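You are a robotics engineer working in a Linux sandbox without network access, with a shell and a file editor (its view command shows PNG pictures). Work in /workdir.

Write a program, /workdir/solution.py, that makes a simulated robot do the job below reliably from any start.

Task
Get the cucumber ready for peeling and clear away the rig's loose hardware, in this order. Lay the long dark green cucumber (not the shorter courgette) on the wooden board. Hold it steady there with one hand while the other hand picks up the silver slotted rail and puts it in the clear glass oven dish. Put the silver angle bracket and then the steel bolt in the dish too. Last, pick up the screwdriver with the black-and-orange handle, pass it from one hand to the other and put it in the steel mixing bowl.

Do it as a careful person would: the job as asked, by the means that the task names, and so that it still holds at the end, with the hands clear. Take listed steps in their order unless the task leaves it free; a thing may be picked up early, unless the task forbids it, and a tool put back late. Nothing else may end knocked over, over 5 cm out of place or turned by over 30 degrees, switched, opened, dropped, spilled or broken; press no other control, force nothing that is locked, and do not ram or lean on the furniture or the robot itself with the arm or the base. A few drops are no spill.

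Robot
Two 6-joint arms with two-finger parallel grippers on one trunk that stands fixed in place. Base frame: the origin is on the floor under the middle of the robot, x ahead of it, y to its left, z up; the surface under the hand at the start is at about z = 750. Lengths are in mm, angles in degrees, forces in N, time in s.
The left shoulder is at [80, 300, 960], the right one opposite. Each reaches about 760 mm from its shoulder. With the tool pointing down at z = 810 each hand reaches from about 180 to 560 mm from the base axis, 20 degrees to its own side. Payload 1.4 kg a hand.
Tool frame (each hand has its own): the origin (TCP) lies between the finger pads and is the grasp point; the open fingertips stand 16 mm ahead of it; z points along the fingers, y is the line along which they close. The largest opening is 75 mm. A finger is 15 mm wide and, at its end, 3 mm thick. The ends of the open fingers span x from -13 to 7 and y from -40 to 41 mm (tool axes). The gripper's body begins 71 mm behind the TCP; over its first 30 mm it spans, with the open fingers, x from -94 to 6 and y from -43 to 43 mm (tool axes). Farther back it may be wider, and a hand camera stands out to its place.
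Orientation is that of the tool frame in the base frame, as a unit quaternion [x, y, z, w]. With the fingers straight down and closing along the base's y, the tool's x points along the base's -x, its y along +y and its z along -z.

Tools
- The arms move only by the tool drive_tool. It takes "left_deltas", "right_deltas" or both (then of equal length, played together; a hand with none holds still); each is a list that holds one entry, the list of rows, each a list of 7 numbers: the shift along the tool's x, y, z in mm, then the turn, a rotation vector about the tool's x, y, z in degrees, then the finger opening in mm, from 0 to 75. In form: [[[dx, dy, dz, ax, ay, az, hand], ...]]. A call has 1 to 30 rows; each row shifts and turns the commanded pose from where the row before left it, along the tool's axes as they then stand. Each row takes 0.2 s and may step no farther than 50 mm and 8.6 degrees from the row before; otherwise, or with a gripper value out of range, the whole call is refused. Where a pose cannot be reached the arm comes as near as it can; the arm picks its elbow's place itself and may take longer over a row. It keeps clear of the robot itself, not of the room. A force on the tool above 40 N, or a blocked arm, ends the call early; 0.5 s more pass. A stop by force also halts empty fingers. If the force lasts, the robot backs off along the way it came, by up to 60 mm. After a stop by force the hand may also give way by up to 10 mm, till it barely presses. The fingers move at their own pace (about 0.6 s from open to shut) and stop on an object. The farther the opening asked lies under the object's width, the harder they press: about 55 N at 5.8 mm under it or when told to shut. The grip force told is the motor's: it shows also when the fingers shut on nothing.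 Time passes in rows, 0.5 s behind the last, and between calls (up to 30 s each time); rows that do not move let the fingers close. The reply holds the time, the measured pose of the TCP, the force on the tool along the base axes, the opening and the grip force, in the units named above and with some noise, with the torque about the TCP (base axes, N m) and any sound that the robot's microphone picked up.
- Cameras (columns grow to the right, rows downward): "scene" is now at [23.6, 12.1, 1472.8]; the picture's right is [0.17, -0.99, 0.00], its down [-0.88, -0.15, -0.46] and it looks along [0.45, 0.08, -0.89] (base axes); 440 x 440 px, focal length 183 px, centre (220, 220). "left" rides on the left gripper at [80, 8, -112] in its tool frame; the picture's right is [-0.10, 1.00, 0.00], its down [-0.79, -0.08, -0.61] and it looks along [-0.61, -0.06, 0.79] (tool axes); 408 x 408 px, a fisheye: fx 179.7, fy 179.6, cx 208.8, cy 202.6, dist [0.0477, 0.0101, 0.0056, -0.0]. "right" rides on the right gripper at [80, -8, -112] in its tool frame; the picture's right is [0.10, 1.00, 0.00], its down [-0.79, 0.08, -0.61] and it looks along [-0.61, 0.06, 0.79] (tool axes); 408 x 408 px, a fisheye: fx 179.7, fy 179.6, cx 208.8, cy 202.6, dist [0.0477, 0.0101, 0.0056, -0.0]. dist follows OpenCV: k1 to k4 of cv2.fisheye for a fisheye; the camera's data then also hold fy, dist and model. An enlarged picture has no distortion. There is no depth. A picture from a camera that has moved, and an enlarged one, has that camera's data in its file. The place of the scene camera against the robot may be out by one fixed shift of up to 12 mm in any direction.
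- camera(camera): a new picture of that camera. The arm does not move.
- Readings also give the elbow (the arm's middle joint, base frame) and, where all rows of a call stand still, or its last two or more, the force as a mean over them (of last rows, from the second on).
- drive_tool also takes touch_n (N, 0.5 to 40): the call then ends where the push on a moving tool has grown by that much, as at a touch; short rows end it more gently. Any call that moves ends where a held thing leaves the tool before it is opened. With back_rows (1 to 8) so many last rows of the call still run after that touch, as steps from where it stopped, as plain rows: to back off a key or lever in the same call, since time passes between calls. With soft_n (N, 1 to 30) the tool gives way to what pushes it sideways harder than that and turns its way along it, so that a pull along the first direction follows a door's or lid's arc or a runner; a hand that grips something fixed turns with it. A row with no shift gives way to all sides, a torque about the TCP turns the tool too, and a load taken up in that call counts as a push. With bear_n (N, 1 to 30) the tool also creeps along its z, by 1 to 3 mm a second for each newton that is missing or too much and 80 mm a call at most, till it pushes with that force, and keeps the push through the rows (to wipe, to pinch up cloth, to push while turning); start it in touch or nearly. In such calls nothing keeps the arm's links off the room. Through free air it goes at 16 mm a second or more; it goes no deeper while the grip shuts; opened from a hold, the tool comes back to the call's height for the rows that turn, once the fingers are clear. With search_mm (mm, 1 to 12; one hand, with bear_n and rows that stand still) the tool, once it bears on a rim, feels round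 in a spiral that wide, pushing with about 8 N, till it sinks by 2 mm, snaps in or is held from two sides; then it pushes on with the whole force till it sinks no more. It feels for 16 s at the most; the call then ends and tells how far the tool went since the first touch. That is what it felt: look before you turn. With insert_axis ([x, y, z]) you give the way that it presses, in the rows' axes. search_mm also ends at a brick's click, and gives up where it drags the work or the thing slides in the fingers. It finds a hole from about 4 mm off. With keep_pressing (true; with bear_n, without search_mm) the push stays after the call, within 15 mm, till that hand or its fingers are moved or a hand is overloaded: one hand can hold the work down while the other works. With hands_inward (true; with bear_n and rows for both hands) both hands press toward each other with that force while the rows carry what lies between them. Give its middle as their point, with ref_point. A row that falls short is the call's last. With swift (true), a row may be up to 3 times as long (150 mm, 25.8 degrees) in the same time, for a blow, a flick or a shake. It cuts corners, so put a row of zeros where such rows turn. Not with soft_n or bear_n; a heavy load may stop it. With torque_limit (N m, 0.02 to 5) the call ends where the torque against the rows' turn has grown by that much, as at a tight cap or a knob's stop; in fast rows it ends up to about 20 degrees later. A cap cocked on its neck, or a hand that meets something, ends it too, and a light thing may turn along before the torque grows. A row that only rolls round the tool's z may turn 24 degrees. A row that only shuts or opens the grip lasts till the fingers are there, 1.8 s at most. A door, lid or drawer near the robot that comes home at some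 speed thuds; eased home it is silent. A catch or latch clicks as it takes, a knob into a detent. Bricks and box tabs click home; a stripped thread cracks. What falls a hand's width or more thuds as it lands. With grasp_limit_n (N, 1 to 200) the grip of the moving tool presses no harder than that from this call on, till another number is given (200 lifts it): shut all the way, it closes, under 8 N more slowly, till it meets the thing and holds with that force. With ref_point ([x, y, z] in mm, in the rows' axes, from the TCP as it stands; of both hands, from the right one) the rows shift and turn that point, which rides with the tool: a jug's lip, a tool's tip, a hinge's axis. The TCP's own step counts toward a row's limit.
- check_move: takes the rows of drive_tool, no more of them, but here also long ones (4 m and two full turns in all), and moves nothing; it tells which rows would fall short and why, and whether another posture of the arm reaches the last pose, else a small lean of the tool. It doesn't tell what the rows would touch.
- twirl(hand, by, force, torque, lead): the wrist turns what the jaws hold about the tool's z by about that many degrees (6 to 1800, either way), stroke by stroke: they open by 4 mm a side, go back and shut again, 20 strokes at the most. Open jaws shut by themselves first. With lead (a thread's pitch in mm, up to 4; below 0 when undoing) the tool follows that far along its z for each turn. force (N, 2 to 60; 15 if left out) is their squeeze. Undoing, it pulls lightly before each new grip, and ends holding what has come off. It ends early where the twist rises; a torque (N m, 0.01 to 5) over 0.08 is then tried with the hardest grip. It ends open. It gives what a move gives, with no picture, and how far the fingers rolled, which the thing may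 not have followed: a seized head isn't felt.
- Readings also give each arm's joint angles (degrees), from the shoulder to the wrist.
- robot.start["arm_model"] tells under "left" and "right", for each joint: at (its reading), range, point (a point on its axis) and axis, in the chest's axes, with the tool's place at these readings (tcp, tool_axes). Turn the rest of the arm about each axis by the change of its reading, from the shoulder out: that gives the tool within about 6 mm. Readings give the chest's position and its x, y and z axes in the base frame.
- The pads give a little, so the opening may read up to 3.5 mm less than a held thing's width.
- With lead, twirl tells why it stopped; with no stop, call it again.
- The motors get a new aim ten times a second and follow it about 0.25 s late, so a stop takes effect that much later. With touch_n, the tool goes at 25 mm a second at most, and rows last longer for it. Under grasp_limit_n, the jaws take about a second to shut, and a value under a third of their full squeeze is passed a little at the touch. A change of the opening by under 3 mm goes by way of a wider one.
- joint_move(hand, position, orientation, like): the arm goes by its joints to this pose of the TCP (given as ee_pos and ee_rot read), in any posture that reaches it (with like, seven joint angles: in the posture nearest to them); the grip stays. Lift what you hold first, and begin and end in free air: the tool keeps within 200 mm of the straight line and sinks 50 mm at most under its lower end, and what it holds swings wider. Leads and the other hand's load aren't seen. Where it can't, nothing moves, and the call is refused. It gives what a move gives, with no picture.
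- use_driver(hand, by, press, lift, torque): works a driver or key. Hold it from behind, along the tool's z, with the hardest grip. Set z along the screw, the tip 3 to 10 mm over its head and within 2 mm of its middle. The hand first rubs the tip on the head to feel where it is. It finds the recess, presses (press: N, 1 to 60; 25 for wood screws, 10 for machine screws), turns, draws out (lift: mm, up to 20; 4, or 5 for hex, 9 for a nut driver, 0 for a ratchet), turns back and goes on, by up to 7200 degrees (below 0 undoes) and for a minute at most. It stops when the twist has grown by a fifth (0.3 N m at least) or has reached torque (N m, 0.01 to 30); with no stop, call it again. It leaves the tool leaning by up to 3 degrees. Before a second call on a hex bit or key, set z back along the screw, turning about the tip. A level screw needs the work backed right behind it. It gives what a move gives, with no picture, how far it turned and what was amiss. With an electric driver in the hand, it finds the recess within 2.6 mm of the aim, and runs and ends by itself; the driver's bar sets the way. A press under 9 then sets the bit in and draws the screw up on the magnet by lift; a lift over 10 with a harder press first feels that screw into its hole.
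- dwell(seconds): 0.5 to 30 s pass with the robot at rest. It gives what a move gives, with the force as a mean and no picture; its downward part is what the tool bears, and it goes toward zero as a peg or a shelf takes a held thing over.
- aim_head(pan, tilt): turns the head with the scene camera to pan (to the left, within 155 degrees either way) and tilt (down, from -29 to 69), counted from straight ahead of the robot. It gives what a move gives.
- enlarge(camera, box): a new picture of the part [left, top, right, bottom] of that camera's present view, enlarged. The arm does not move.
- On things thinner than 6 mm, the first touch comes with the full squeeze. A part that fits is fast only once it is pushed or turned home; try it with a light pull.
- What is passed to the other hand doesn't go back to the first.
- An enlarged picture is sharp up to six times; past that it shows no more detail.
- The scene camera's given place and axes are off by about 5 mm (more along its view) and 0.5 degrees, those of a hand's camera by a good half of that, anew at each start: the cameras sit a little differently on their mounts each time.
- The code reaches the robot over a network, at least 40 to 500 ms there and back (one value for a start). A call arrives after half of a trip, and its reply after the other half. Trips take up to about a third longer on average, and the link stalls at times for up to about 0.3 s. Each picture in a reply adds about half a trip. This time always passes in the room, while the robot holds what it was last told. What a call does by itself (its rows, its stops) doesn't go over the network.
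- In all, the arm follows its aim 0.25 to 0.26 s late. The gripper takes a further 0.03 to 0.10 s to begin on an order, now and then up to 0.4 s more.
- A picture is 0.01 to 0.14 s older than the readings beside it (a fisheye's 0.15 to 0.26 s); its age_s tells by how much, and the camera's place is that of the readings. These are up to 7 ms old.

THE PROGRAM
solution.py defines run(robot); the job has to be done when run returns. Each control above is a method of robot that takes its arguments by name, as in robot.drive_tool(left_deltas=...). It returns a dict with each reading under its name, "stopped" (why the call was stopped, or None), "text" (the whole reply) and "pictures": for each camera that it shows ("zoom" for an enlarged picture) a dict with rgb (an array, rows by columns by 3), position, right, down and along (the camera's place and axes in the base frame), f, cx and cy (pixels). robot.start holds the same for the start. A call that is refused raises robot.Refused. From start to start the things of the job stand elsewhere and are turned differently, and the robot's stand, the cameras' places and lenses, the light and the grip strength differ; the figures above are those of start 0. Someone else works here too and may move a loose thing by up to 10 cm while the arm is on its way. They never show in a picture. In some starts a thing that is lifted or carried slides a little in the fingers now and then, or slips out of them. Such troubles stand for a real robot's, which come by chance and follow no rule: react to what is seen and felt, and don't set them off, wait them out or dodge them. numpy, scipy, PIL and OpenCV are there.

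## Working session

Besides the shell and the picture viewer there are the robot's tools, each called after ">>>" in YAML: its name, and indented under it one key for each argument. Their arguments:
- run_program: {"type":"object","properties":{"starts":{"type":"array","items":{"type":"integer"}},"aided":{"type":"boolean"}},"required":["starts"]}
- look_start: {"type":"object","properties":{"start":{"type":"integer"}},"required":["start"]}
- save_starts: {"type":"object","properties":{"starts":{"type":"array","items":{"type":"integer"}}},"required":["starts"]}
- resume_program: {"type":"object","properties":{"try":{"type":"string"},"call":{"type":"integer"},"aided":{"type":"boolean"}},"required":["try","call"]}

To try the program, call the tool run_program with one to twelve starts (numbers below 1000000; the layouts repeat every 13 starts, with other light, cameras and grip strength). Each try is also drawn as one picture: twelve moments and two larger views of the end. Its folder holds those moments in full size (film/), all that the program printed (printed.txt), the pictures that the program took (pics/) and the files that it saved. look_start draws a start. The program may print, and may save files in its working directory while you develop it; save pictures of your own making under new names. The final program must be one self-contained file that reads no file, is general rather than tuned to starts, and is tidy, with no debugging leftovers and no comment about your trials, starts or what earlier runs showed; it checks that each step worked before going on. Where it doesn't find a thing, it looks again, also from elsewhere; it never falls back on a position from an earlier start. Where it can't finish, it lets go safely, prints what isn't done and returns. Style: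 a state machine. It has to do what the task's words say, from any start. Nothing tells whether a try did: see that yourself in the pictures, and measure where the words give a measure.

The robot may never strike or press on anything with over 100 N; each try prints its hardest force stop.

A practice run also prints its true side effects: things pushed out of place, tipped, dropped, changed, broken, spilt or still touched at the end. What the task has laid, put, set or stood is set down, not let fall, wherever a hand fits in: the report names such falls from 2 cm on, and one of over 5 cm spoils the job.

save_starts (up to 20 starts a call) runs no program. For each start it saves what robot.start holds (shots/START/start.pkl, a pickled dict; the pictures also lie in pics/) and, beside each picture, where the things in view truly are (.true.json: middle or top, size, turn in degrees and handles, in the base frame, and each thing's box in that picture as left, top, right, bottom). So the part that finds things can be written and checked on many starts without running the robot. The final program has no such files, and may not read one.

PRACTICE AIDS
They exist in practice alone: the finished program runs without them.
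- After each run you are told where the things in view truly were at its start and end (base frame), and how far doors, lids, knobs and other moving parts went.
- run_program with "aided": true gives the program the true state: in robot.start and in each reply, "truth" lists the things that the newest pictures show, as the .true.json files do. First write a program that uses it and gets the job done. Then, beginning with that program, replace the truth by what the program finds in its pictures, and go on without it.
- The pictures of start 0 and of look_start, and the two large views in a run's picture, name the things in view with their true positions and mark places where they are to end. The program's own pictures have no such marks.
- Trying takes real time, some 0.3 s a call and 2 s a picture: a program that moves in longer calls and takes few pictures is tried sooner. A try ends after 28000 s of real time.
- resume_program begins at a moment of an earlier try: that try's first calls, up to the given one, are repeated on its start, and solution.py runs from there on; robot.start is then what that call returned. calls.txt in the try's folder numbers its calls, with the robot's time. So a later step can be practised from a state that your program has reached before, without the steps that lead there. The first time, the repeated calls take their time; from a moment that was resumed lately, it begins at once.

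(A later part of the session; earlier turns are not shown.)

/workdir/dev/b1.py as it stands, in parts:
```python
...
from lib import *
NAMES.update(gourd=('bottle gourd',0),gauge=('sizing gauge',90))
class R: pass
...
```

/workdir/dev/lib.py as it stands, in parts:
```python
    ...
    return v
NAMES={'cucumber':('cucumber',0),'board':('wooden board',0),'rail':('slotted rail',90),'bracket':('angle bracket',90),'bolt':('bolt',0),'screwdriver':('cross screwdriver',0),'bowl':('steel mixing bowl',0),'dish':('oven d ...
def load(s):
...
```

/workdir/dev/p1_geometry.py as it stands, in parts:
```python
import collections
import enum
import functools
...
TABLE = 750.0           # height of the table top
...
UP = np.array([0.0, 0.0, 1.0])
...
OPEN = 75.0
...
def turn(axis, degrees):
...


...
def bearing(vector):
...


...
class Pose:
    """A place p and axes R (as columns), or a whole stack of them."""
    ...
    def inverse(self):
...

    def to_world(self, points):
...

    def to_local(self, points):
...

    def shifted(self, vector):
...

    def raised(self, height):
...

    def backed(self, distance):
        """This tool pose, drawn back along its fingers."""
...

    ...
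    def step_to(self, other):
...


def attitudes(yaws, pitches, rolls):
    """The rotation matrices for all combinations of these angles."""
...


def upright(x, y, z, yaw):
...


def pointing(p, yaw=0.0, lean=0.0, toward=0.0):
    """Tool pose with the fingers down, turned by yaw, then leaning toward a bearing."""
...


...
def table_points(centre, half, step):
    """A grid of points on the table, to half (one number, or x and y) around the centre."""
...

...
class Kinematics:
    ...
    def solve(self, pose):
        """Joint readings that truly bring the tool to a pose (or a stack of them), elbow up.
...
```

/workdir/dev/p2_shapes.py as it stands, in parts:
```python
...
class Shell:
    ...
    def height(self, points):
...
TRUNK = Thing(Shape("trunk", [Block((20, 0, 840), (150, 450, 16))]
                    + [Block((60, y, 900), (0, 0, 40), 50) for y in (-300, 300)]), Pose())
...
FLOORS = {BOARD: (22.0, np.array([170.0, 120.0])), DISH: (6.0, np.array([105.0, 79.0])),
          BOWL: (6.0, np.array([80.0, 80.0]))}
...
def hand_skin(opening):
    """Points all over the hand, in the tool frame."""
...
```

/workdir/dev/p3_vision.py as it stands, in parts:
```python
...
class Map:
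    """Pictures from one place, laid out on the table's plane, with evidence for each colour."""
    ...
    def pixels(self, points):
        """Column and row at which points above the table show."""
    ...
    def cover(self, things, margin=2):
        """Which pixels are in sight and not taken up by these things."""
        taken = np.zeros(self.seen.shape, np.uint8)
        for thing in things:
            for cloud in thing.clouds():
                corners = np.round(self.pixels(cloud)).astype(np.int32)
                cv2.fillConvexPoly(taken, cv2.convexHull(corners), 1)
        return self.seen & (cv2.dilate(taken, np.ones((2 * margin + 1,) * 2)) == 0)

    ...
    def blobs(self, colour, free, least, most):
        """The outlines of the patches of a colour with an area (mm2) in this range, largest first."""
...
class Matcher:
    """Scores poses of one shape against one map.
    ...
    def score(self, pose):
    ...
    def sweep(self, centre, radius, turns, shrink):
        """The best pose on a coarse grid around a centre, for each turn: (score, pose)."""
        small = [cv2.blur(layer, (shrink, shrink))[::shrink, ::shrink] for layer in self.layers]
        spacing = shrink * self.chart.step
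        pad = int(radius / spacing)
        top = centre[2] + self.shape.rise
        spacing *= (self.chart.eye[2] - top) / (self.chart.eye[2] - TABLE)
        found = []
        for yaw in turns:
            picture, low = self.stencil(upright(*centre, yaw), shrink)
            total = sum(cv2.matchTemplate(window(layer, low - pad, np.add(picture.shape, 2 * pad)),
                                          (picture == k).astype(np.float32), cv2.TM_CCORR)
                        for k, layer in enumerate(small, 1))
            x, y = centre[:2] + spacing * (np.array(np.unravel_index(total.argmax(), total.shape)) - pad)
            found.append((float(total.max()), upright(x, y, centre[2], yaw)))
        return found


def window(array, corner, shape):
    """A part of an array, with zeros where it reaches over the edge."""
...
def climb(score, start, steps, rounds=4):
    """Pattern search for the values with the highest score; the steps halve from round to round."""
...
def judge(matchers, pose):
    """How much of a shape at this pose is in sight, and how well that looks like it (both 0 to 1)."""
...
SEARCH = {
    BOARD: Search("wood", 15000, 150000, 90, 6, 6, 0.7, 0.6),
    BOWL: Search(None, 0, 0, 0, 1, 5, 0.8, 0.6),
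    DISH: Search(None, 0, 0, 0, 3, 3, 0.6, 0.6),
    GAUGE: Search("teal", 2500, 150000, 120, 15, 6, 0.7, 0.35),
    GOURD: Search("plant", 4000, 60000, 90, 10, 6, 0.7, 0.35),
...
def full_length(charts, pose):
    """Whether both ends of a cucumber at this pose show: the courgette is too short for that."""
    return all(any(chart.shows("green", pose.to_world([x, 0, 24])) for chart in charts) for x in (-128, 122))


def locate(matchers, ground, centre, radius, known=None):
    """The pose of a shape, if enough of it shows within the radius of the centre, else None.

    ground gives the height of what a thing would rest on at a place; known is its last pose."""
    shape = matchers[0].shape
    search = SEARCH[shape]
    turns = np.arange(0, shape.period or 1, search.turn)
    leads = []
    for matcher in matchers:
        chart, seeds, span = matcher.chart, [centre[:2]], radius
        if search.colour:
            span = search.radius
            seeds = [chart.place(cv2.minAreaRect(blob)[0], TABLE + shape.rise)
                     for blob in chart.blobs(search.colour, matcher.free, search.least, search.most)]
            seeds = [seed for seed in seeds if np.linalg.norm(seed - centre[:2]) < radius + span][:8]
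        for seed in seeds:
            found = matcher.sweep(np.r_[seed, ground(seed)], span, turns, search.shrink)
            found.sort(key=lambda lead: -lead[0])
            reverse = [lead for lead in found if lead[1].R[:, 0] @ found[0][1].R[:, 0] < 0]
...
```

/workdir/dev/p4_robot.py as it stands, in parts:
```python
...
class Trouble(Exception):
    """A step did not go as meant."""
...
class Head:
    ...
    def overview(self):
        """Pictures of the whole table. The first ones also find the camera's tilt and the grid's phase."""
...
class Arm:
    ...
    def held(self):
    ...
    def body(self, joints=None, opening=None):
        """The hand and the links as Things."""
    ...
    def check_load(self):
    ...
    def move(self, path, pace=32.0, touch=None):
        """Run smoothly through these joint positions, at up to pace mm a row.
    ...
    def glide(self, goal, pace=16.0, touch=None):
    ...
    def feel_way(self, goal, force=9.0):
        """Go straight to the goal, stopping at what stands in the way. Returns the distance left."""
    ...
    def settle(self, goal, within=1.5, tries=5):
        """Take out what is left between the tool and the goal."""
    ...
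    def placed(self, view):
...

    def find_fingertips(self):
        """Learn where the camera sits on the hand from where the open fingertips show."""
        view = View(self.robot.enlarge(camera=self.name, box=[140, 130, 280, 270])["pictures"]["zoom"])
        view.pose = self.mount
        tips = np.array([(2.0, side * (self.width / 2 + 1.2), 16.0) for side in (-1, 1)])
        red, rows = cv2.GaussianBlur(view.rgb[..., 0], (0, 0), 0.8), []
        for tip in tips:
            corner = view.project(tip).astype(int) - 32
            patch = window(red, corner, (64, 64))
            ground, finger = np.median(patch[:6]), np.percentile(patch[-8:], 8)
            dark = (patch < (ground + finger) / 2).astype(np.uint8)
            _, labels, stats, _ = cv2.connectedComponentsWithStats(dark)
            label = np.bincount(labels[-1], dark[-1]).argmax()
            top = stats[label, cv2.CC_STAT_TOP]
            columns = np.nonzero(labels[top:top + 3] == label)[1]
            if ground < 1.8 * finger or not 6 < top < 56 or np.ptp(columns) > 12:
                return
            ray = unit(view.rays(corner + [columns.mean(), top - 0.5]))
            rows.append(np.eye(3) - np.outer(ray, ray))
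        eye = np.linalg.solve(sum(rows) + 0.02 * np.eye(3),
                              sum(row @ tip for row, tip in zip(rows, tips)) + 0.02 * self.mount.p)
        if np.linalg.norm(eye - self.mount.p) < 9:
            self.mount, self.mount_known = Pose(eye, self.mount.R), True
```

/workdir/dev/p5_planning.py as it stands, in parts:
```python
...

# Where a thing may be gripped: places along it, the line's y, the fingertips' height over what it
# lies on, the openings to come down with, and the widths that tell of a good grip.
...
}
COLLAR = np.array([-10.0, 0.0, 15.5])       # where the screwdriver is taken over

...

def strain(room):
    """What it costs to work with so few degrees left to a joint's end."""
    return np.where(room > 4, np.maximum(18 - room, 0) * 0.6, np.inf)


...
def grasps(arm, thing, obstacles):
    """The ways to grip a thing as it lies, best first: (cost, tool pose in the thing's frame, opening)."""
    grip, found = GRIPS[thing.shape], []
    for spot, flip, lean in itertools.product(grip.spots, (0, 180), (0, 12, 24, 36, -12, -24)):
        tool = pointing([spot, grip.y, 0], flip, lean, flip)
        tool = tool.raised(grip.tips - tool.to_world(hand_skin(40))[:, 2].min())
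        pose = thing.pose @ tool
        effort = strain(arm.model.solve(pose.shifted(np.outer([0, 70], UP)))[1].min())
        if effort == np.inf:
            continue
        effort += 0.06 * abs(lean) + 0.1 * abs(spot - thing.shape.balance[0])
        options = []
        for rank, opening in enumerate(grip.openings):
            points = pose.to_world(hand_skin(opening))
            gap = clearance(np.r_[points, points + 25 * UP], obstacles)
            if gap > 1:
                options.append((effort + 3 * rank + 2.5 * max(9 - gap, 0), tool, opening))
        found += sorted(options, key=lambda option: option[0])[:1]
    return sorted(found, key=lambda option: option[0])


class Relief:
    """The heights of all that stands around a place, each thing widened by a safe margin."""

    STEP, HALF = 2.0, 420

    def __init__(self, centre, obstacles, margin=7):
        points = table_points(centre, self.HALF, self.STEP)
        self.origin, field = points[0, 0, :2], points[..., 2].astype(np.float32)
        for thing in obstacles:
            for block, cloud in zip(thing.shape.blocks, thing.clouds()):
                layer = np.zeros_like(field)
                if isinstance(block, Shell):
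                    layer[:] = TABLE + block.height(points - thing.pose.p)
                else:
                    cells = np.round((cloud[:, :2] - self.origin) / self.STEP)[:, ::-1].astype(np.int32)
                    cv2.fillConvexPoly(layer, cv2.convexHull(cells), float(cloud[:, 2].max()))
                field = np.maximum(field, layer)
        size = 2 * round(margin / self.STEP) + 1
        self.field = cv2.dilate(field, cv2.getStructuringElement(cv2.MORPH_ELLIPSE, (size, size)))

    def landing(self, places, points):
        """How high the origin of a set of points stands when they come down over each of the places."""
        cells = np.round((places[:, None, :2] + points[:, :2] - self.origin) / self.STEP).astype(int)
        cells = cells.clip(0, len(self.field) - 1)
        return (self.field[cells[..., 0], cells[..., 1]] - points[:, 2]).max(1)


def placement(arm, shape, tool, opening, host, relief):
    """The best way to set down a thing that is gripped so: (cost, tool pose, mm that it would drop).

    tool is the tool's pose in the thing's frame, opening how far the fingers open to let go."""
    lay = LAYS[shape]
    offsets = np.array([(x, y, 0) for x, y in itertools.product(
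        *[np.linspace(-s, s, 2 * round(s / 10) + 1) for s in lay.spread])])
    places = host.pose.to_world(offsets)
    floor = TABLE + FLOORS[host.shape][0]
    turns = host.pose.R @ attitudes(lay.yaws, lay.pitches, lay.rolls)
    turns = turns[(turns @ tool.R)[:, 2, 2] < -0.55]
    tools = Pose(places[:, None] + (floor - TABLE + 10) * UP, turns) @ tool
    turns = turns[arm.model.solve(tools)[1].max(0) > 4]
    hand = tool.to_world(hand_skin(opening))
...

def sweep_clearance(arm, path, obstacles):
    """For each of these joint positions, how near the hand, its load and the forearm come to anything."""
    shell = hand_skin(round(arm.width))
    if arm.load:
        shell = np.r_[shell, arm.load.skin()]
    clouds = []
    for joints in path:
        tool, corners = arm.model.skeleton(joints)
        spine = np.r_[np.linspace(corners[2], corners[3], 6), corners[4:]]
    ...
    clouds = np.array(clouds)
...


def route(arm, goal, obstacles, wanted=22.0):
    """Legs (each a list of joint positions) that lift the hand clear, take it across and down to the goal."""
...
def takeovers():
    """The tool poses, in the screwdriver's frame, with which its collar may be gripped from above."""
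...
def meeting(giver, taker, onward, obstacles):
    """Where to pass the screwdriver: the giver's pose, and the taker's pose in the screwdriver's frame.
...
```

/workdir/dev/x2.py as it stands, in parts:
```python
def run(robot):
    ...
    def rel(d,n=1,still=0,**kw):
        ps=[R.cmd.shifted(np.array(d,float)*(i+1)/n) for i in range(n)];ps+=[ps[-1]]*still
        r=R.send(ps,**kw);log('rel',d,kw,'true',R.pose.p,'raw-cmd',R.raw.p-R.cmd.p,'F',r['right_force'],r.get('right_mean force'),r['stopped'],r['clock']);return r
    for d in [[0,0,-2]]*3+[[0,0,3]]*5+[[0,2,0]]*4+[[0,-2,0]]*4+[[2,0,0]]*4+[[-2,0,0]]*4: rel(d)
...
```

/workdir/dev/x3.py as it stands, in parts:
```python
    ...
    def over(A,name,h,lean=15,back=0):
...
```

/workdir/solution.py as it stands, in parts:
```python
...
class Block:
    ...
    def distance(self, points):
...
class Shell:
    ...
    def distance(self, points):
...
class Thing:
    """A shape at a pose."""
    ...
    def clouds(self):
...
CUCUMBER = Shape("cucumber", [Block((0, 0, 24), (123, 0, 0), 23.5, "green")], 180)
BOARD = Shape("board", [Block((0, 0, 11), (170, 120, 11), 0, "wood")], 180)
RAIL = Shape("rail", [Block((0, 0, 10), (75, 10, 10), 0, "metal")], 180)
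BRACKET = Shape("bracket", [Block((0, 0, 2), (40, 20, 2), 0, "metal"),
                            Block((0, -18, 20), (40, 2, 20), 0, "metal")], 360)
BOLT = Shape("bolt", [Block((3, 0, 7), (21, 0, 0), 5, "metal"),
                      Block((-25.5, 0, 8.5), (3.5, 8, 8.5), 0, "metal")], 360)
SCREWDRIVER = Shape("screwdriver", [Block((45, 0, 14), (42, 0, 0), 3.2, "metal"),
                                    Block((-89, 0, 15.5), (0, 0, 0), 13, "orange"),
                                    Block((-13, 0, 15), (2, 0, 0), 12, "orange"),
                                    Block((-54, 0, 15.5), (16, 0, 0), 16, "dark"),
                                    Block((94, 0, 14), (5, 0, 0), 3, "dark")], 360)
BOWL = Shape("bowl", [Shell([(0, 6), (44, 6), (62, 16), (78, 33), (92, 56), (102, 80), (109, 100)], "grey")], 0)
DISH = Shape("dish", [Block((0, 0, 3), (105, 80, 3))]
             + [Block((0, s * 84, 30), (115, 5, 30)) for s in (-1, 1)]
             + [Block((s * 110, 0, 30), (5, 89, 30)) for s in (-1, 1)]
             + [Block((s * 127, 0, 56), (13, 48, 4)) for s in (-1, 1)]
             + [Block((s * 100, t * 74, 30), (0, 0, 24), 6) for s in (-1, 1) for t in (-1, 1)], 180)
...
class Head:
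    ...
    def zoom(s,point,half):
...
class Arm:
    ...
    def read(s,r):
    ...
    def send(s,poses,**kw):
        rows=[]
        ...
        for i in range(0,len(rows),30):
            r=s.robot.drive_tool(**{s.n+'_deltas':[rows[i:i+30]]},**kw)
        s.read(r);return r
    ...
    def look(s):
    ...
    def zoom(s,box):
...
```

```bash
cd /workdir && python - <<'E'
s=open('dev/p5_planning.py').read()
a=s.index('# Where a thing may be gripped');b=s.index('def strain(')
s=s[:a]+'''# How a thing may be gripped: places along it, the line's y, the fingertips' height over what it lies
# on, the openings to come down with, its width there, and the widths that tell of a good grip.
Grip = collections.namedtuple("Grip", "spots y tips openings width least most")
GRIPS = {
    CUCUMBER: Grip((-7, -37, 23), 0, 6, (75, 64), 47, 30, 56),
    RAIL: Grip((0, -25, 25, -48, 48, -56, 56, -64, 64), 0, 2.5, (44, 32), 20, 12, 30),
    BRACKET: Grip((0, -22, 22), -18, 13, (34, 20), 4, 0.5, 9),
    BOLT: Grip((0, 10, 18), 0, 0.8, (36, 24), 10, 4, 22),
    SCREWDRIVER: Grip((-68,), 0, 2.5, (60, 46), 32, 2.5, 38),
}
COLLAR = np.array([-10.0, 0.0, 15.5])       # where the screwdriver is taken over
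LET_GO = 14                                 # how much wider than a thing the fingers open to free it

# How a thing may be set down: the turns, pitches and rolls it may have against what it goes on,
# how far (x and y) from the middle of that, what each mm from the middle costs, the gap to keep
# around it, and how far to press on for its weight to leave the arm.
Lay = collections.namedtuple("Lay", "yaws pitches rolls spread centring gap press")
AROUND, ROLLS = range(0, 360, 15), range(-45, 46, 9)
LAYS = {
    CUCUMBER: Lay((0, 180, -8, 8, 172, 188), (0, -3, 3), (0, -10, 10, -20, 20), (15, 50), 0.12, 10, 7),
    RAIL: Lay([k + a for k in (0, 180) for a in (0, -10, 10, -22, 22)], (0, -6, 6), ROLLS[1:-1], (30, 60), 0, 8, 4),
    BRACKET: Lay(AROUND, (0, -10, 10), ROLLS[1:-1], (75, 55), 0.01, 8, 4),
    BOLT: Lay(AROUND, (0, -15, 15), ROLLS, (80, 60), 0.01, 8, 4),
    SCREWDRIVER: Lay(AROUND, (-24, -29, -34), ROLLS, (50, 50), 0, 2, 2),
}
ANYWHERE = Lay(AROUND, (0,), ROLLS, (80, 120), 0.01, 10, 5)


'''+s[b:]
s=s.replace('''            points = pose.to_world(hand_skin(opening))
            gap''','''            points = pose.to_world(np.concatenate(
                [hand_skin(width) for width in (opening, (opening + grip.width) // 2, grip.width)]))
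            gap''')
a=s.index('class Relief:');b=s.index('def sweep_clearance(')
s=s[:a]+'''class Relief:
    """The heights of all that stands around a place."""

    STEP, HALF = 2.0, 440

    def __init__(self, centre, obstacles):
        points = table_points(centre, self.HALF, self.STEP)
        self.origin, self.field = points[0, 0, :2], points[..., 2].astype(np.float32)
        for thing in obstacles:
            for block, cloud in zip(thing.shape.blocks, thing.clouds()):
                layer = np.zeros_like(self.field)
                if isinstance(block, Shell):
                    layer[:] = TABLE + block.height(points - thing.pose.p)
                else:
                    cells = np.round((cloud[:, :2] - self.origin) / self.STEP)[:, ::-1].astype(np.int32)
                    cv2.fillConvexPoly(layer, cv2.convexHull(cells), float(cloud[:, 2].max()))
                self.field = np.maximum(self.field, layer)
        self.widened = {}

    def landing(self, places, points, gap):
        """How high the origin of some points stands when they come down over each of the places,
        keeping a gap sideways."""
        if gap not in self.widened:
            size = 2 * round(gap / self.STEP) + 1
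            self.widened[gap] = cv2.dilate(self.field, cv2.getStructuringElement(cv2.MORPH_ELLIPSE, (size, size)))
        stride = np.array([len(self.field), 1])
        cells = (np.round((places[:, :2] - self.origin) / self.STEP).astype(int) @ stride)[:, None] \\
            + np.round(points[:, :2] / self.STEP).astype(int) @ stride
        return (self.widened[gap].take(cells, mode="clip") - points[:, 2].astype(np.float32)).max(1)


def placement(arm, shape, tool, lay, site, relief, limit=np.inf):
    """The best way to set down a thing around a site (a pose on the floor there): (cost, tool pose).

    tool is the tool's pose in the thing's frame. What costs more than the limit is passed over."""
    offsets = np.array([(x, y, 0) for x, y in itertools.product(
        *[np.linspace(-s, s, 2 * round(s / 10) + 1) for s in lay.spread])])
    places = site.to_world(offsets)
    turns = site.R @ attitudes(lay.yaws, lay.pitches, lay.rolls)
    turns = turns[(turns @ tool.R)[:, 2, 2] < -0.55]
    samples = places[::max(len(places) // 12, 1), None] + 15 * UP
    turns = turns[arm.model.solve(Pose(samples, turns) @ tool)[1].max(0) > 0]
    hand = tool.to_world(hand_skin(GRIPS[shape].width + LET_GO))
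    best = (limit, None)
    for spin in turns:
        cost = lay.centring * np.linalg.norm(offsets, axis=1) + 12 * (1 + (spin @ tool.R)[2, 2]) \\
            + (spin @ shape.balance - shape.balance - site.p)[2]
        heights = relief.landing(places, shape.skin @ spin.T, lay.gap)
        if (cost + heights).min() >= best[0]:
            continue
        points = hand @ spin.T
        heights = np.maximum(heights, relief.landing(places, points[points[:, 2] < 130], 8) + 2)
        cost += heights
        if cost.min() < best[0]:
            poses = Pose(np.c_[places[:, :2], heights], spin) @ tool
            cost += strain(arm.model.solve(poses.shifted(np.outer([0, 90], UP)[:, None]))[1].min(0))
            best = min(best, (cost.min(), poses[cost.argmin()]), key=lambda option: option[0])
    return best


'''+s[b:]
open('dev/p5_planning.py','w').write(s)

s=open('dev/p3_vision.py').read()
s=s.replace('''            for cloud in thing.clouds():
                corners''','''            for cloud in thing.clouds():
                if thing.shape in FLOORS and cloud[:, 2].max() < TABLE + 30:
                    continue        # a floor hides nothing that lies on it
                corners''')
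s=s.replace('''        pad = int(radius / spacing)
''','''        pad = (np.broadcast_to(radius, 2) / spacing).astype(int)
''').replace('window(layer, low - pad, np.add','window(layer, low - pad[::-1], np.add')
s=s.replace('''        chart, seeds, span = matcher.chart, [centre[:2]], radius
''','''        chart = matcher.chart
        seeds, span = [centre[:2]], np.minimum(radius, np.array(chart.seen.shape) * chart.step / 2)
''')
open('dev/p3_vision.py','w').write(s)
E
cat > dev/p6_job.py <<'E'


# ---------------------------------------------------------------- what is known of the table

class Room:
    """Where the things were last seen."""

    MIDDLE = np.array([540.0, 0.0, TABLE])

    def __init__(self):
        self.things = {}

    def obstacles(self, but=None):
        return [thing for shape, thing in self.things.items() if shape is not but] + [TRUNK]

    def host_at(self, place):
        """The board, dish or bowl at a place, if any."""
        for shape, (_, half) in FLOORS.items():
            if shape in self.things and (abs(self.things[shape].pose.to_local([*place[:2], TABLE])[:2]) < half).all():
                return shape
        return None

    def ground(self, place):
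        host = self.host_at(place)
        return TABLE + (FLOORS[host][0] if host else 0)

    def site(self, host):
        return self.things[host].pose.raised(FLOORS[host][0])

    def notice(self, shape, charts, centre, radius, least_shift=0.0, forget=True):
        """Look for a shape in the maps and note where it is. Returns whether it was seen.

        A thing that has not shifted by least_shift keeps its pose; one that has gone is forgotten."""
        known = self.things.get(shape)
        matchers = [Matcher(chart, shape, self.obstacles(shape)) for chart in charts]
        pose = locate(matchers, self.ground if shape in GRIPS else lambda place: TABLE,
                      centre, radius, known and known.pose)
        if pose is None:
            if forget and known and judge(matchers, known.pose)[0] > 0.6:
                del self.things[shape]
            return False
        if known and shape.period < 360 and pose.R[:, 0] @ known.pose.R[:, 0] < 0:
            pose = pose @ upright(0, 0, 0, 180)
        if known and gap_between(known.pose, pose, shape.reach * bool(shape.period)) < least_shift:
            return True
        if known and shape in FLOORS:
            for other in self.things.values():
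                if other.shape in GRIPS and self.host_at(other.pose.p) is shape:
                    other.pose = pose @ known.pose.inverse() @ other.pose
        self.things[shape] = Thing(shape, pose)
        return True


def gap_between(first, second, arm=100.0):
    """How far two poses are apart in mm, counting a turn as the way it makes at the end of an arm."""
    step = first.step_to(second)
    return np.linalg.norm(step[:3]) + arm * np.linalg.norm(step[3:])


# ---------------------------------------------------------------- the job

class State(enum.Enum):
    SURVEY = enum.auto()        # look the table over and calibrate the cameras and arms
    FIND = enum.auto()          # make sure of where the thing and its place are
    HOLD = enum.auto()          # steady the cucumber on the board
    PICK = enum.auto()
    PASS = enum.auto()          # from the right hand to the left
    PLACE = enum.auto()
    CHECK = enum.auto()         # see that the thing lies where it belongs
    RECOVER = enum.auto()       # get clear after a step that failed
    FINISH = enum.auto()        # let go, clear the hands and report
    DONE = enum.auto()


Errand = collections.namedtuple("Errand", "shape host hand text")
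ERRANDS = [
    Errand(CUCUMBER, BOARD, "left", "lay the cucumber on the board"),
    Errand(RAIL, DISH, "right", "put the rail in the dish while holding the cucumber"),
    Errand(BRACKET, DISH, "right", "put the bracket in the dish"),
    Errand(BOLT, DISH, "right", "put the bolt in the dish"),
    Errand(SCREWDRIVER, BOWL, "right", "pass the screwdriver from hand to hand and put it in the bowl"),
]
# Poses in which the arms leave the scene camera a clear view, and others from which their own see well.
PARKED = {"left": pointing([300, 320, 960]), "right": pointing([230, -450, 950])}
LOOKOUTS = {
    "left": [pointing([420, 300, 940], 0, 10), pointing([380, 90, 940], -30, 10, -30),
             pointing([540, 200, 960], -10, 30, -10), pointing([260, 330, 940], 0, -10)],
    "right": [pointing([340, -260, 920]), pointing([560, -250, 930], 0, 25), pointing([400, -70, 940], 30, 10, 30),
              pointing([420, -430, 950], -20, 10, -20)],
}
HOVER = 70.0            # height over a grasp from which the hand has a last look
SETBACKS = 8            # how often one errand may go wrong


class Job:
    """The state machine. Each state's method does its step, checks it, and returns the next state."""

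    def __init__(self, robot):
        self.head, self.room = Head(robot), Room()
        self.arms = {name: Arm(robot, name) for name in ("left", "right")}
        self.left, self.right = self.arms.values()
        self.steadying = False      # whether the left hand is holding the cucumber down
        self.begin(0)

    def begin(self, number):
        self.number, self.setbacks = number, 0
        if number < len(ERRANDS):
            self.errand = ERRANDS[number]
            self.arm = self.arms[self.errand.hand]

    def run(self):
        state = State.SURVEY
        while state is not State.DONE:
            try:
                state = getattr(self, state.name.lower())()
            except Trouble as trouble:
                print(f"Setback: {trouble}.")
                self.setbacks += 1
                state = State.RECOVER if self.setbacks <= SETBACKS else State.FINISH

    # ---- looking

    def other(self, arm):
        return self.right if arm is self.left else self.left

    def robot_parts(self, *arms):
        return [TRUNK] + [part for arm in arms for part in arm.body() + ([arm.held()] if arm.load else [])]

    def scene_map(self, centre=None, half=(420, 680)):
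        """A map from the scene camera, around a place or of the whole table."""
        views = self.head.overview() if centre is None else [self.head.zoom(centre, half)]
        return Map(views, Room.MIDDLE if centre is None else centre, np.add(half, 0 if centre is None else 80),
                   1.0, self.robot_parts(self.left, self.right))

    def hand_map(self, arm, centre=None, half=380):
        """A map from a hand's camera: a close one around a place, or a wide one of what lies below."""
        views = [arm.look(self.head.phase)]
        if not arm.mount_known and not arm.load:
            arm.find_fingertips()
            views = [arm.placed(views[0])]
        if centre is not None:
            views.append(arm.zoom(centre))
        return Map(views, arm.pose.p if centre is None else centre, half, 1.0, self.robot_parts(self.other(arm)))

    def scan(self, charts, only_missing=False):
        """Note every thing that shows in the maps, other than those in a hand or put away."""
        skipped = [errand.shape for errand in ERRANDS[:self.number]]
        skipped += [arm.load.shape for arm in self.arms.values() if arm.load]
        for shape in SEARCH:
            if shape not in skipped and not (only_missing and shape in self.room.things):
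                # The hardware is of use only within the right arm's reach, well away from the steel tray.
                region = (self.right.model.points[1], 700) if shape in (RAIL, BRACKET, BOLT) else (Room.MIDDLE, 800)
                self.room.notice(shape, charts, *region)

    def search(self, shapes):
        """Look all over the table, then from elsewhere, until these shapes are known."""
        free = [arm for arm in (self.arm, self.other(self.arm))
                if not arm.load and not (arm is self.left and self.steadying)]
        for arm in free:
            self.travel(arm, PARKED[arm.name])
        self.scan([self.scene_map()])
        for arm in free:
            for lookout in LOOKOUTS[arm.name]:
                if all(shape in self.room.things for shape in shapes):
                    break
                with contextlib.suppress(Trouble):
                    arm.grip(OPEN)
                    self.travel(arm, lookout)
                    self.scan([self.hand_map(arm), self.scene_map()], only_missing=True)
            if arm is not self.arm:
                self.travel(arm, PARKED[arm.name])
        return all(shape in self.room.things for shape in shapes)

    def inspect(self, arm, shape):
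        """Look at a thing, and at what lies close by, with a hand's camera. Returns whether it was seen."""
        centre = self.room.things[shape].pose.p
        charts = [self.hand_map(arm, centre, shape.reach + 160)]
        seen = self.room.notice(shape, charts, centre, 135)
        for other, thing in list(self.room.things.items()):
            if other in GRIPS and other is not shape and thing.distance(centre[None], 200)[0] < shape.reach + 30:
                self.room.notice(other, charts, thing.pose.p, 12, forget=False)
        return seen

    def find_slide(self, arm):
        """Correct the pose of what a hand holds by how far it has slid and swung between the fingers."""
        tool, load = arm.pose, arm.load
        chart = Map([self.head.zoom(tool.p)], tool.p, 300, 1.0, self.left.body() + self.right.body())
        matchers = [Matcher(chart, load.shape)]

        def slid(values):
            return Pose([values[0], 0, values[1]], turn([0, 1, 0], values[2])) @ load.pose

        def fit(values):
            return matchers[0].score(tool @ slid(values)) - 0.3 * values @ values

        starts = [np.array([x, 0.0, swing]) for x in (0, -15, 15) for swing in (0, -12, 12)]
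        _, values = max((climb(fit, start, np.diag([4.0, 4.0, 4.0])) for start in starts), key=lambda end: end[0])
        if judge(matchers, tool @ slid(values))[1] > SEARCH[load.shape].match:
            load.pose = slid(values)

    # ---- moving

    def surroundings(self, arm, but=None):
        return self.room.obstacles(but) + self.robot_parts(self.other(arm))[1:]

    def travel(self, arm, goal):
        if gap_between(arm.pose, goal) > 8:
            for leg in route(arm, goal, self.surroundings(arm)):
                arm.move(leg)

    def seize(self, arm, shape, choose):
        """Close the fingers on a thing, following it if it is moved. choose picks one of the grasps."""
        grip = GRIPS[shape]
        for _ in range(6):
            thing = self.room.things[shape]
            options = grasps(arm, thing, self.surroundings(arm, shape))
            # A grasp that the hand is already over is worth a little more.
            options = [(cost - 4 * (gap_between(arm.pose, (thing.pose @ tool).raised(HOVER)) < 35), tool, opening)
                       for cost, tool, opening in options]
            if not options:
                raise Trouble(f"the {arm.name} hand cannot get at the {shape.name}")
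            tool, opening = choose(sorted(options, key=lambda option: option[0]))
            goal = thing.pose @ tool
            if gap_between(arm.pose, goal.raised(HOVER)) < 35 and self.looked_at == shape:
                arm.grip(opening)
                if self.descend(arm, thing, goal):
                    break
            self.travel(arm, goal.raised(HOVER))
            arm.grip(OPEN)
            if not self.inspect(arm, shape):
                raise Trouble(f"the {shape.name} is not where it was")
            self.looked_at = shape
        else:
            raise Trouble(f"the fingers do not get around the {shape.name}")
        self.looked_at = None
        if not grip.least < arm.grip(0) < grip.most:
            raise Trouble(f"the fingers closed to {arm.width:.0f} mm, not on the {shape.name}")
        miss = goal.to_local(arm.pose.p) * [1, 0, 1]
        return Thing(shape, (tool @ Pose(miss)).inverse())

    def descend(self, arm, thing, goal):
        """Bring the open fingers down around a thing. Returns whether it is there between them."""
        above = goal.raised(thing.shape.high[2] - GRIPS[thing.shape].tips + 8)
        arm.settle(goal.raised(HOVER), 4, 1)
        if arm.feel_way(above) < 4:
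            arm.settle(above)
            if arm.feel_way(goal) < 4:
                arm.settle(goal, tries=2)
                chart = self.hand_map(arm, thing.pose.p, thing.shape.reach + 90)
                in_sight, match = judge([Matcher(chart, thing.shape, self.room.obstacles(thing.shape))], thing.pose)
                if in_sight < 0.2 or match > 0.7 * SEARCH[thing.shape].match:
                    return True
        arm.glide(arm.pose.raised(goal.p[2] + HOVER - arm.pose.p[2]))
        return False

    def set_down(self, arm, goal, lay, rise):
        """From above the goal, lower what the hand holds, let go and draw the hand up again."""
        shape = arm.load.shape
        arm.settle(goal.raised(rise), 3, 2)
        left = arm.feel_way(goal.raised(12))
        if left > 10:
            arm.glide(arm.pose.raised(30))
            raise Trouble(f"something is in the way of the {shape.name}")
        if not left:
            arm.settle(goal.raised(12), 2.5, 3)
            arm.glide(goal.raised(-lay.press), 5)
        pose = arm.held().pose
        arm.grip(min(arm.width + LET_GO, OPEN))
        self.room.things[shape] = Thing(shape, upright(*pose.p[:2], self.room.ground(pose.p), bearing(pose.R[:, 0])))
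        arm.glide(arm.pose.raised(15), 6)
        arm.glide(arm.pose.raised(rise - 15))
        arm.grip(OPEN)

    def let_go_of_cucumber(self):
        if self.steadying:
            self.steadying = False
            self.left.grip(OPEN)
            self.left.glide(self.left.pose.raised(HOVER))
            self.travel(self.left, PARKED["left"])

    # ---- the states

    def survey(self):
        self.looked_at = None
        for arm in self.arms.values():
            arm.move(np.linspace(arm.joints, arm.model.solve(PARKED[arm.name])[0], 12)[1:])
        self.scan([self.scene_map()])
        self.scan([self.hand_map(self.left)], only_missing=True)
        return State.FIND

    def find(self):
        shape, host = self.errand.shape, self.errand.host
        wanted = [shape, host] + [CUCUMBER] * (shape is RAIL)
        if not all(thing in self.room.things for thing in wanted) and not self.search(wanted):
            self.setbacks += SETBACKS // 2
            raise Trouble("cannot see the " + " or the ".join(s.name for s in wanted if s not in self.room.things))
        return State.HOLD if shape is RAIL and not self.steadying else State.PICK

    def hold(self):
        self.seize(self.left, CUCUMBER, lambda options: options[0][1:])
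        self.steadying = True
        if self.room.host_at(self.room.things[CUCUMBER].pose.p) is not BOARD:
            self.let_go_of_cucumber()
            self.begin(0)
            return State.FIND
        self.left.glide(self.left.pose.raised(-5), 5)
        return State.PICK

    def pick(self):
        arm, (shape, host, _, _) = self.arm, self.errand
        site = self.room.site(host)
        relief = Relief(site.p, self.surroundings(arm, shape))
        onward = {}

        def choose(options):
            """The grasp that costs least together with setting the thing down."""
            if shape is SCREWDRIVER and arm is self.right:
                return options[0][1:]
            best = (np.inf, None, None)
            for cost, tool, opening in options[:14]:
                key = tool.p.round().tobytes() + tool.R.round(2).tobytes()
                if key not in onward:
                    onward[key] = placement(arm, shape, tool, LAYS[shape], site, relief, best[0] - cost + 5)[0]
                best = min(best, (cost + onward[key], tool, opening), key=lambda option: option[0])
            if best[1] is None:
                raise Trouble(f"the {arm.name} hand cannot bring the {shape.name} to the {host.name}")
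            return best[1:]

        if not arm.mount_known:
            self.travel(arm, LOOKOUTS[arm.name][0])
            self.scan([self.hand_map(arm)], only_missing=True)
        arm.load = self.seize(arm, shape, choose)
        del self.room.things[shape]
        return self.onward()

    def onward(self):
        return State.PASS if self.errand.shape is SCREWDRIVER and self.arm is self.right else State.PLACE

    def pass_(self):
        giver, taker = self.right, self.left
        site, obstacles = self.room.site(BOWL), self.room.obstacles()
        relief = Relief(site.p, obstacles)
        costs = [placement(taker, SCREWDRIVER, tool, LAYS[SCREWDRIVER], site, relief)[0] for tool in takeovers()]
        taker.grip(60)
        self.travel(taker, PARKED["left"])
        pose, take = meeting(giver, taker, costs, obstacles)
        self.travel(giver, pose)
        giver.look(self.head.phase)
        self.find_slide(giver)
        self.travel(taker, (giver.held().pose @ take).backed(70))
        taker.look(self.head.phase)
        giver.grip(0)
        giver.check_load()
        self.find_slide(giver)
        goal = giver.held().pose @ take
        taker.settle(goal.backed(45), 2.5, 3)
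        if taker.feel_way(goal) < 6:
            taker.settle(goal, 2.5, 2)
            taker.grip(0)
        if not GRIPS[SCREWDRIVER].least < taker.width < GRIPS[SCREWDRIVER].most:
            taker.grip(60)
            taker.glide(taker.pose.backed(70))
            raise Trouble("the left hand did not get hold of the screwdriver")
        giver.grip(giver.width + 26)
        taker.load, self.arm = Thing(SCREWDRIVER, take.inverse()), taker
        giver.glide(giver.pose.backed(70))
        taker.grip(0)
        taker.check_load()
        self.travel(giver, PARKED["right"])
        return State.PLACE

    def place(self):
        arm, (shape, host, _, _) = self.arm, self.errand
        rise = host.high[2] - FLOORS[host][0] + 22
        for _ in range(4):
            if host not in self.room.things and not self.search([host]):
                raise Trouble(f"cannot see the {host.name}")
            site = self.room.site(host)
            _, goal = placement(arm, shape, arm.load.pose.inverse(), LAYS[shape], site,
                                Relief(site.p, self.surroundings(arm)))
            if goal is None:
                raise Trouble(f"the {arm.name} hand cannot bring the {shape.name} to the {host.name}")
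            self.travel(arm, goal.raised(rise))
            arm.look(self.head.phase)
            self.room.notice(host, [self.scene_map(site.p, 270)], site.p, 130, least_shift=12)
            if host in self.room.things and gap_between(site, self.room.site(host)) < 1:
                self.set_down(arm, goal, LAYS[shape], rise)
                return State.CHECK
        raise Trouble(f"the {host.name} does not stay in its place")

    def check(self):
        arm, (shape, host, _, _) = self.arm, self.errand
        if shape is SCREWDRIVER:
            self.travel(arm, PARKED[arm.name])
            seen = self.screwdriver_in_bowl()
        else:
            seen = self.inspect(arm, shape)
        if not seen:
            self.room.things.pop(shape, None)
            seen = self.search([shape])
        if not seen or self.room.host_at(self.room.things[shape].pose.p) is not host:
            raise Trouble(f"the {shape.name} does not show where it should lie")
        if shape is RAIL:
            self.let_go_of_cucumber()
        self.begin(self.number + 1)
        return State.FIND if self.number < len(ERRANDS) else State.FINISH

    def screwdriver_in_bowl(self):
        bowl = self.room.things[BOWL]
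        chart = self.scene_map(bowl.pose.p, 190)
        inside = np.zeros(chart.seen.shape, np.uint8)
        cv2.fillConvexPoly(inside, chart.pixels(bowl.pose.to_world(BOWL.blocks[0].face)).astype(np.int32), 1)
        return bool(chart.blobs("orange", chart.seen & (inside > 0), 90, 4000))

    def recover(self):
        self.looked_at = None
        for arm in self.arms.values():
            if not arm.load and not (arm is self.left and self.steadying):
                if arm.opening == 0:
                    arm.grip(min(arm.width + LET_GO, OPEN))
                self.travel(arm, PARKED[arm.name])
        if self.arm.load:
            return self.onward()
        self.room.things.pop(self.errand.shape, None)
        return State.FIND

    def finish(self):
        for arm in self.arms.values():
            with contextlib.suppress(Trouble):
                if arm.load:
                    self.put_aside(arm)
        with contextlib.suppress(Trouble):
            self.let_go_of_cucumber()
        for arm in self.arms.values():
            with contextlib.suppress(Trouble):
                if arm.opening == 0:
                    arm.grip(min(arm.width + LET_GO, OPEN))
                self.travel(arm, PARKED[arm.name])
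        for errand in ERRANDS[self.number:]:
            print(f"Not done: {errand.text}.")
        if self.number == len(ERRANDS):
            print("The job is done.")
        return State.DONE

    def put_aside(self, arm):
        """Set down what a hand holds on a free part of the table."""
        site = upright(380, 250 * arm.side, TABLE, 0)
        _, goal = placement(arm, arm.load.shape, arm.load.pose.inverse(), ANYWHERE, site,
                            Relief(site.p, self.surroundings(arm)))
        if goal is not None:
            self.travel(arm, goal.raised(HOVER))
            self.set_down(arm, goal, ANYWHERE, HOVER)


def run(robot):
    Job(robot).run()
E
sed -i 's/^import enum/import contextlib\nimport enum/' dev/p1_geometry.py
sed -i 's/    PASS = enum.auto()          # from/    HAND_OVER = enum.auto()     # from/; s/State.PASS/State.HAND_OVER/; s/def pass_(self)/def hand_over(self)/' dev/p6_job.py
cat > dev/z_debug.py <<'E'


# ======== development logging only
import time as _time, pickle as _pickle, traceback as _tb
from PIL import Image as _Image
np.set_printoptions(precision=1,suppress=True,linewidth=220)
_LOG=open('log.txt','w');_S={'truth':{},'clock':0,'n':0,'maps':0}
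def log(*a): print(f"[{_S['n']} {_S['clock']:.0f}s cpu{_time.process_time():.0f}]",*a,file=_LOG,flush=True)
_N={'cucumber':('cucumber',0),'board':('wooden board',0),'rail':('slotted rail',90),'bracket':('angle bracket',90),'bolt':('bolt',0),'screwdriver':('cross screwdriver',0),'bowl':('steel mixing bowl',0),'dish':('oven dish',0),'gourd':('bottle gourd',0),'gauge':('sizing gauge',90)}
def _truth(r):
    t=r.get('truth')
    if t is None: return
    for x in (t if isinstance(t,list) else t.get('things',[])):
        o=_S['truth'].get(x['name'])
        if o and 'centre' in x and _S.get('held')!=x['name'] and np.linalg.norm(np.subtract(o['centre'],x['centre']))>8: log('   TRUTH moved',x['name'],o['centre'],'->',x['centre'],x.get('yaw'),x.get('tilt'))
        _S['truth'][x['name']]=x
class _Robot:
    def __init__(s,r): s.r=r;s.start=r.start;s.Refused=r.Refused;_truth(r.start)
    def __getattr__(s,n):
        def call(**k):
            r=getattr(s.r,n)(**k);_S['n']+=1;_S['clock']=r.get('clock',_S['clock']);_truth(r)
            if r.get('stopped'): log('   STOP',r['stopped'],r.get('left_force'),r.get('right_force'))
            if n=='drive_tool':
                _S['last']=r
                for line in r['text'].split('\n'):
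                    if any(w in line.lower() for w in('sound','short','heard','reach')): log('   TEXT',line[:220])
            return r
        return call
def _d(p):
    z=p.R[:,2];return f'{p.p.round()} lean{np.degrees(np.arccos(np.clip(-z[2],-1,1))):.0f} yaw{bearing(-p.R[:,0]):.0f}'
def _off():
    j=_S['job'];b=_S['truth'].get('sizing gauge') or _S['truth'].get('bottle gourd')
    if 'off' not in _S and j.head.phase is not None and 'steel mixing bowl' in _S['truth']:
        b=np.array(_S['truth']['steel mixing bowl']['centre'][:2])-[710,200];_S['off']=np.r_[(j.head.phase-np.array([-50.,0])-b+50)%100-50,0]
    return _S.get('off',np.zeros(3))
def _err(t):
    x=_S['truth'].get(_N[t.shape.name][0])
    if not x: return ''
    mid=t.pose.to_world((t.shape.low+t.shape.high)/2);e=(mid-np.array(x['centre'])-_off());p=t.shape.period or 1e-9
    return f"err {(e@t.pose.R).round()} yaw {(bearing(t.pose.R[:,0])-x['yaw']-_N[t.shape.name][1]+p/2)%p-p/2:.0f} tilt {x.get('tilt')}/{np.degrees(np.arccos(np.clip(t.pose.R[2,2],-1,1))):.0f}"
def _wrap(c,n,after=None,before=None):
    f=getattr(c,n) if not isinstance(c,dict) else c[n]
    def g(*a,**k):
        if before: before(*a,**k)
        r=f(*a,**k)
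        if after: after(r,*a,**k)
        return r
    if isinstance(c,dict): c[n]=g
    else: setattr(c,n,g)
for _s in State:
    if _s is not State.DONE: _wrap(Job,_s.name.lower(),before=lambda j,n=_s.name:(_S.update(job=j),log('==',n,j.errand.shape.name)))
def _save(ch,things,tag):
    im=np.clip(ch.image*(150/max(np.median(ch.image[ch.seen][:,0]) if ch.seen.any() else 1,1)),0,255).astype(np.uint8);im[~ch.seen]//=2
    for t in things:
        for c in t.clouds(): cv2.polylines(im,[cv2.convexHull(np.round(ch.pixels(c)).astype(np.int32))],True,(0,255,255),1)
    _Image.fromarray(im[::-1,::-1]).save(f"m{_S['n']:03d}_{tag}.jpg",quality=88)
def _noticed(r,room,shape,charts,*a,**k):
    t=room.things.get(shape)
    if r or t:
        v,m=judge([Matcher(c,shape,room.obstacles(shape)) for c in charts],t.pose);log('  notice',shape.name,r,t.pose.p.round(),f'{bearing(t.pose.R[:,0]):.0f} v{v:.2f} m{m:.2f}',_err(t))
    else: log('  notice',shape.name,'NONE')
    if not r or charts[0].seen.shape[0]<750 or shape is BOLT: _save(charts[0],room.things.values(),shape.name if charts[0].seen.shape[0]<750 else 'wide')
_wrap(Room,'notice',_noticed)
def _moved(r,arm,goal,*a,**k):
    e=goal.step_to(arm.pose);log('  ',arm.name,'glide',goal.p.round(),'err',e[:3],np.degrees(np.linalg.norm(e[3:])).round(1),'F',_S['last'][arm.name+'_force'],'touch' if r else '')
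_wrap(Arm,'glide',_moved)
def _travelled(r,j,arm,goal):
    log('  ',arm.name,'travel',_d(goal),'err',goal.step_to(arm.pose)[:3],'q',np.degrees(arm.joints).round())
_wrap(Job,'travel',_travelled)
_wrap(Arm,'grip',lambda r,arm,o:(log('  ',arm.name,'grip',round(o),'->',r),_S.update(held=_N[_S['job'].errand.shape.name][0] if o==0 or any(a.load for a in _S['job'].arms.values()) else None)))
def _pre(arm,ph): _S['pre']=arm.pose
def _looked(r,arm,ph):
    e=_S['pre'].step_to(arm.pose);log('  ',arm.name,'look',e[:3],np.degrees(e[3:]),('held '+_err(arm.held())) if arm.load else '')
_wrap(Arm,'look',_looked,_pre)
_wrap(Arm,'find_fingertips',lambda r,arm:log('  ',arm.name,'tips',arm.mount_known,arm.mount.p))
def _sl0(j,arm): _S['pre']=arm.load.pose
_wrap(Job,'find_slide',lambda r,j,arm:log('   slide',_S['pre'].step_to(arm.load.pose)*[1,1,1,57,57,57],_err(arm.held())),_sl0)
_wrap(Job,'descend',lambda r,j,arm,t,g:log('   descend',r,_d(g),'at',t.pose.to_local(g.p).round(),_err(t)))
_wrap(Job,'set_down',before=lambda j,arm,g,lay,rise:log('   set_down',_d(g),'low',((g@arm.load.pose).to_world(arm.load.shape.skin)[:,2].min()).round(1)))
_wrap(globals(),'route',lambda r,*a,**k:log('   route',[len(l) for l in r]))
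_oi=Trouble.__init__
Trouble.__init__=lambda s,*a:(_oi(s,*a),log('!! TROUBLE',*a))[0]
def run(robot):
    try: Job(_Robot(robot)).run()
    except Exception: log(_tb.format_exc());raise
    log('END')
E
cat > dev/build.sh <<'E'
#!/bin/sh
cd /workdir; cat dev/p[0-9]_*.py > solution.py; [ "$1" = final ] || cat dev/z_debug.py >> solution.py
python -c "import ast;ast.parse(open('solution.py').read())"
E
chmod +x dev/build.sh; dev/build.sh
```

```text
(no output)
```

>>> run_program:
  starts: [0]
  aided: true

```text
start 0: the program ran to its end; ended at 272 s after 236 calls; force stops 0; side effects: cucumber broken; picture: runs/007_start0/film.png
truly, at the start (base frame, mm): cucumber middle [330.0, 365.0, 774.0], turned 39.0 degrees; board top [470.0, 20.0, 772.0], turned 180.0 degrees; slotted rail middle [481.0, -222.0, 760.0], turned 90.0 degrees; oven dish middle [680.0, -266.0, 780.0], turned 96.0 degrees; angle bracket middle [480.0, -253.0, 770.0], turned 90.0 degrees; bolt middle [341.0, -147.0, 759.0], turned -145.0 degrees; cross screwdriver middle [450.0, -330.0, 765.0], turned -180.0 degrees; steel mixing bowl middle [710.0, 200.0, 800.0], turned 90.0 degrees; bottle gourd middle [382.0, -502.0, 794.0], turned 151.0 degrees; wooden board middle [470.0, 20.0, 761.0], turned 180.0 degrees; sizing gauge middle [350.0, 630.0, 868.0], turned 90.0 degrees; gauge plunger middle [350.0, 630.0, 1057.0], slid to -0.0 (shut 0.0, open 123.0); produce tray middle [740.0, 435.0, 759.0], turned -179.0 degrees; courgette middle [750.0, 395.0, 776.0], turned 178.0 degrees; aubergine middle [740.0, 475.0, 794.0], turned -177.0 degrees
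truly, at the end (base frame, mm): cucumber middle [486.0, 24.0, 796.0], turned 0.0 degrees; board top [470.0, 20.0, 772.0], turned -180.0 degrees; slotted rail middle [481.0, -222.0, 760.0], turned 90.0 degrees; oven dish middle [680.0, -266.0, 780.0], turned 96.0 degrees; angle bracket middle [480.0, -253.0, 770.0], turned 90.0 degrees; bolt middle [341.0, -147.0, 759.0], turned -145.0 degrees; cross screwdriver middle [450.0, -330.0, 765.0], turned -180.0 degrees; steel mixing bowl middle [710.0, 200.0, 800.0], turned 90.0 degrees; bottle gourd middle [382.0, -502.0, 794.0], turned 151.0 degrees; gauge plunger middle [350.0, 630.0, 1057.0], slid to -0.0 (shut 0.0, open 123.0); sizing gauge middle [350.0, 630.0, 868.0], turned 90.0 degrees; wooden board middle [470.0, 20.0, 761.0], turned -180.0 degrees
truly, parts that move: gauge plunger slides from 0 (shut) to 123 (open) mm: -0 at the start, -0 to -0 on the way, -0 at the end
Setback: something is in the way of the cucumber.
Setback: the cucumber is not where it was.
Setback: cannot see the cucumber.
Setback: cannot see the cucumber.
Not done: put the rail in the dish while holding the cucumber.
Not done: put the bracket in the dish.
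Not done: put the bolt in the dish.
Not done: pass the screwdriver from hand to hand and put it in the bowl.
```

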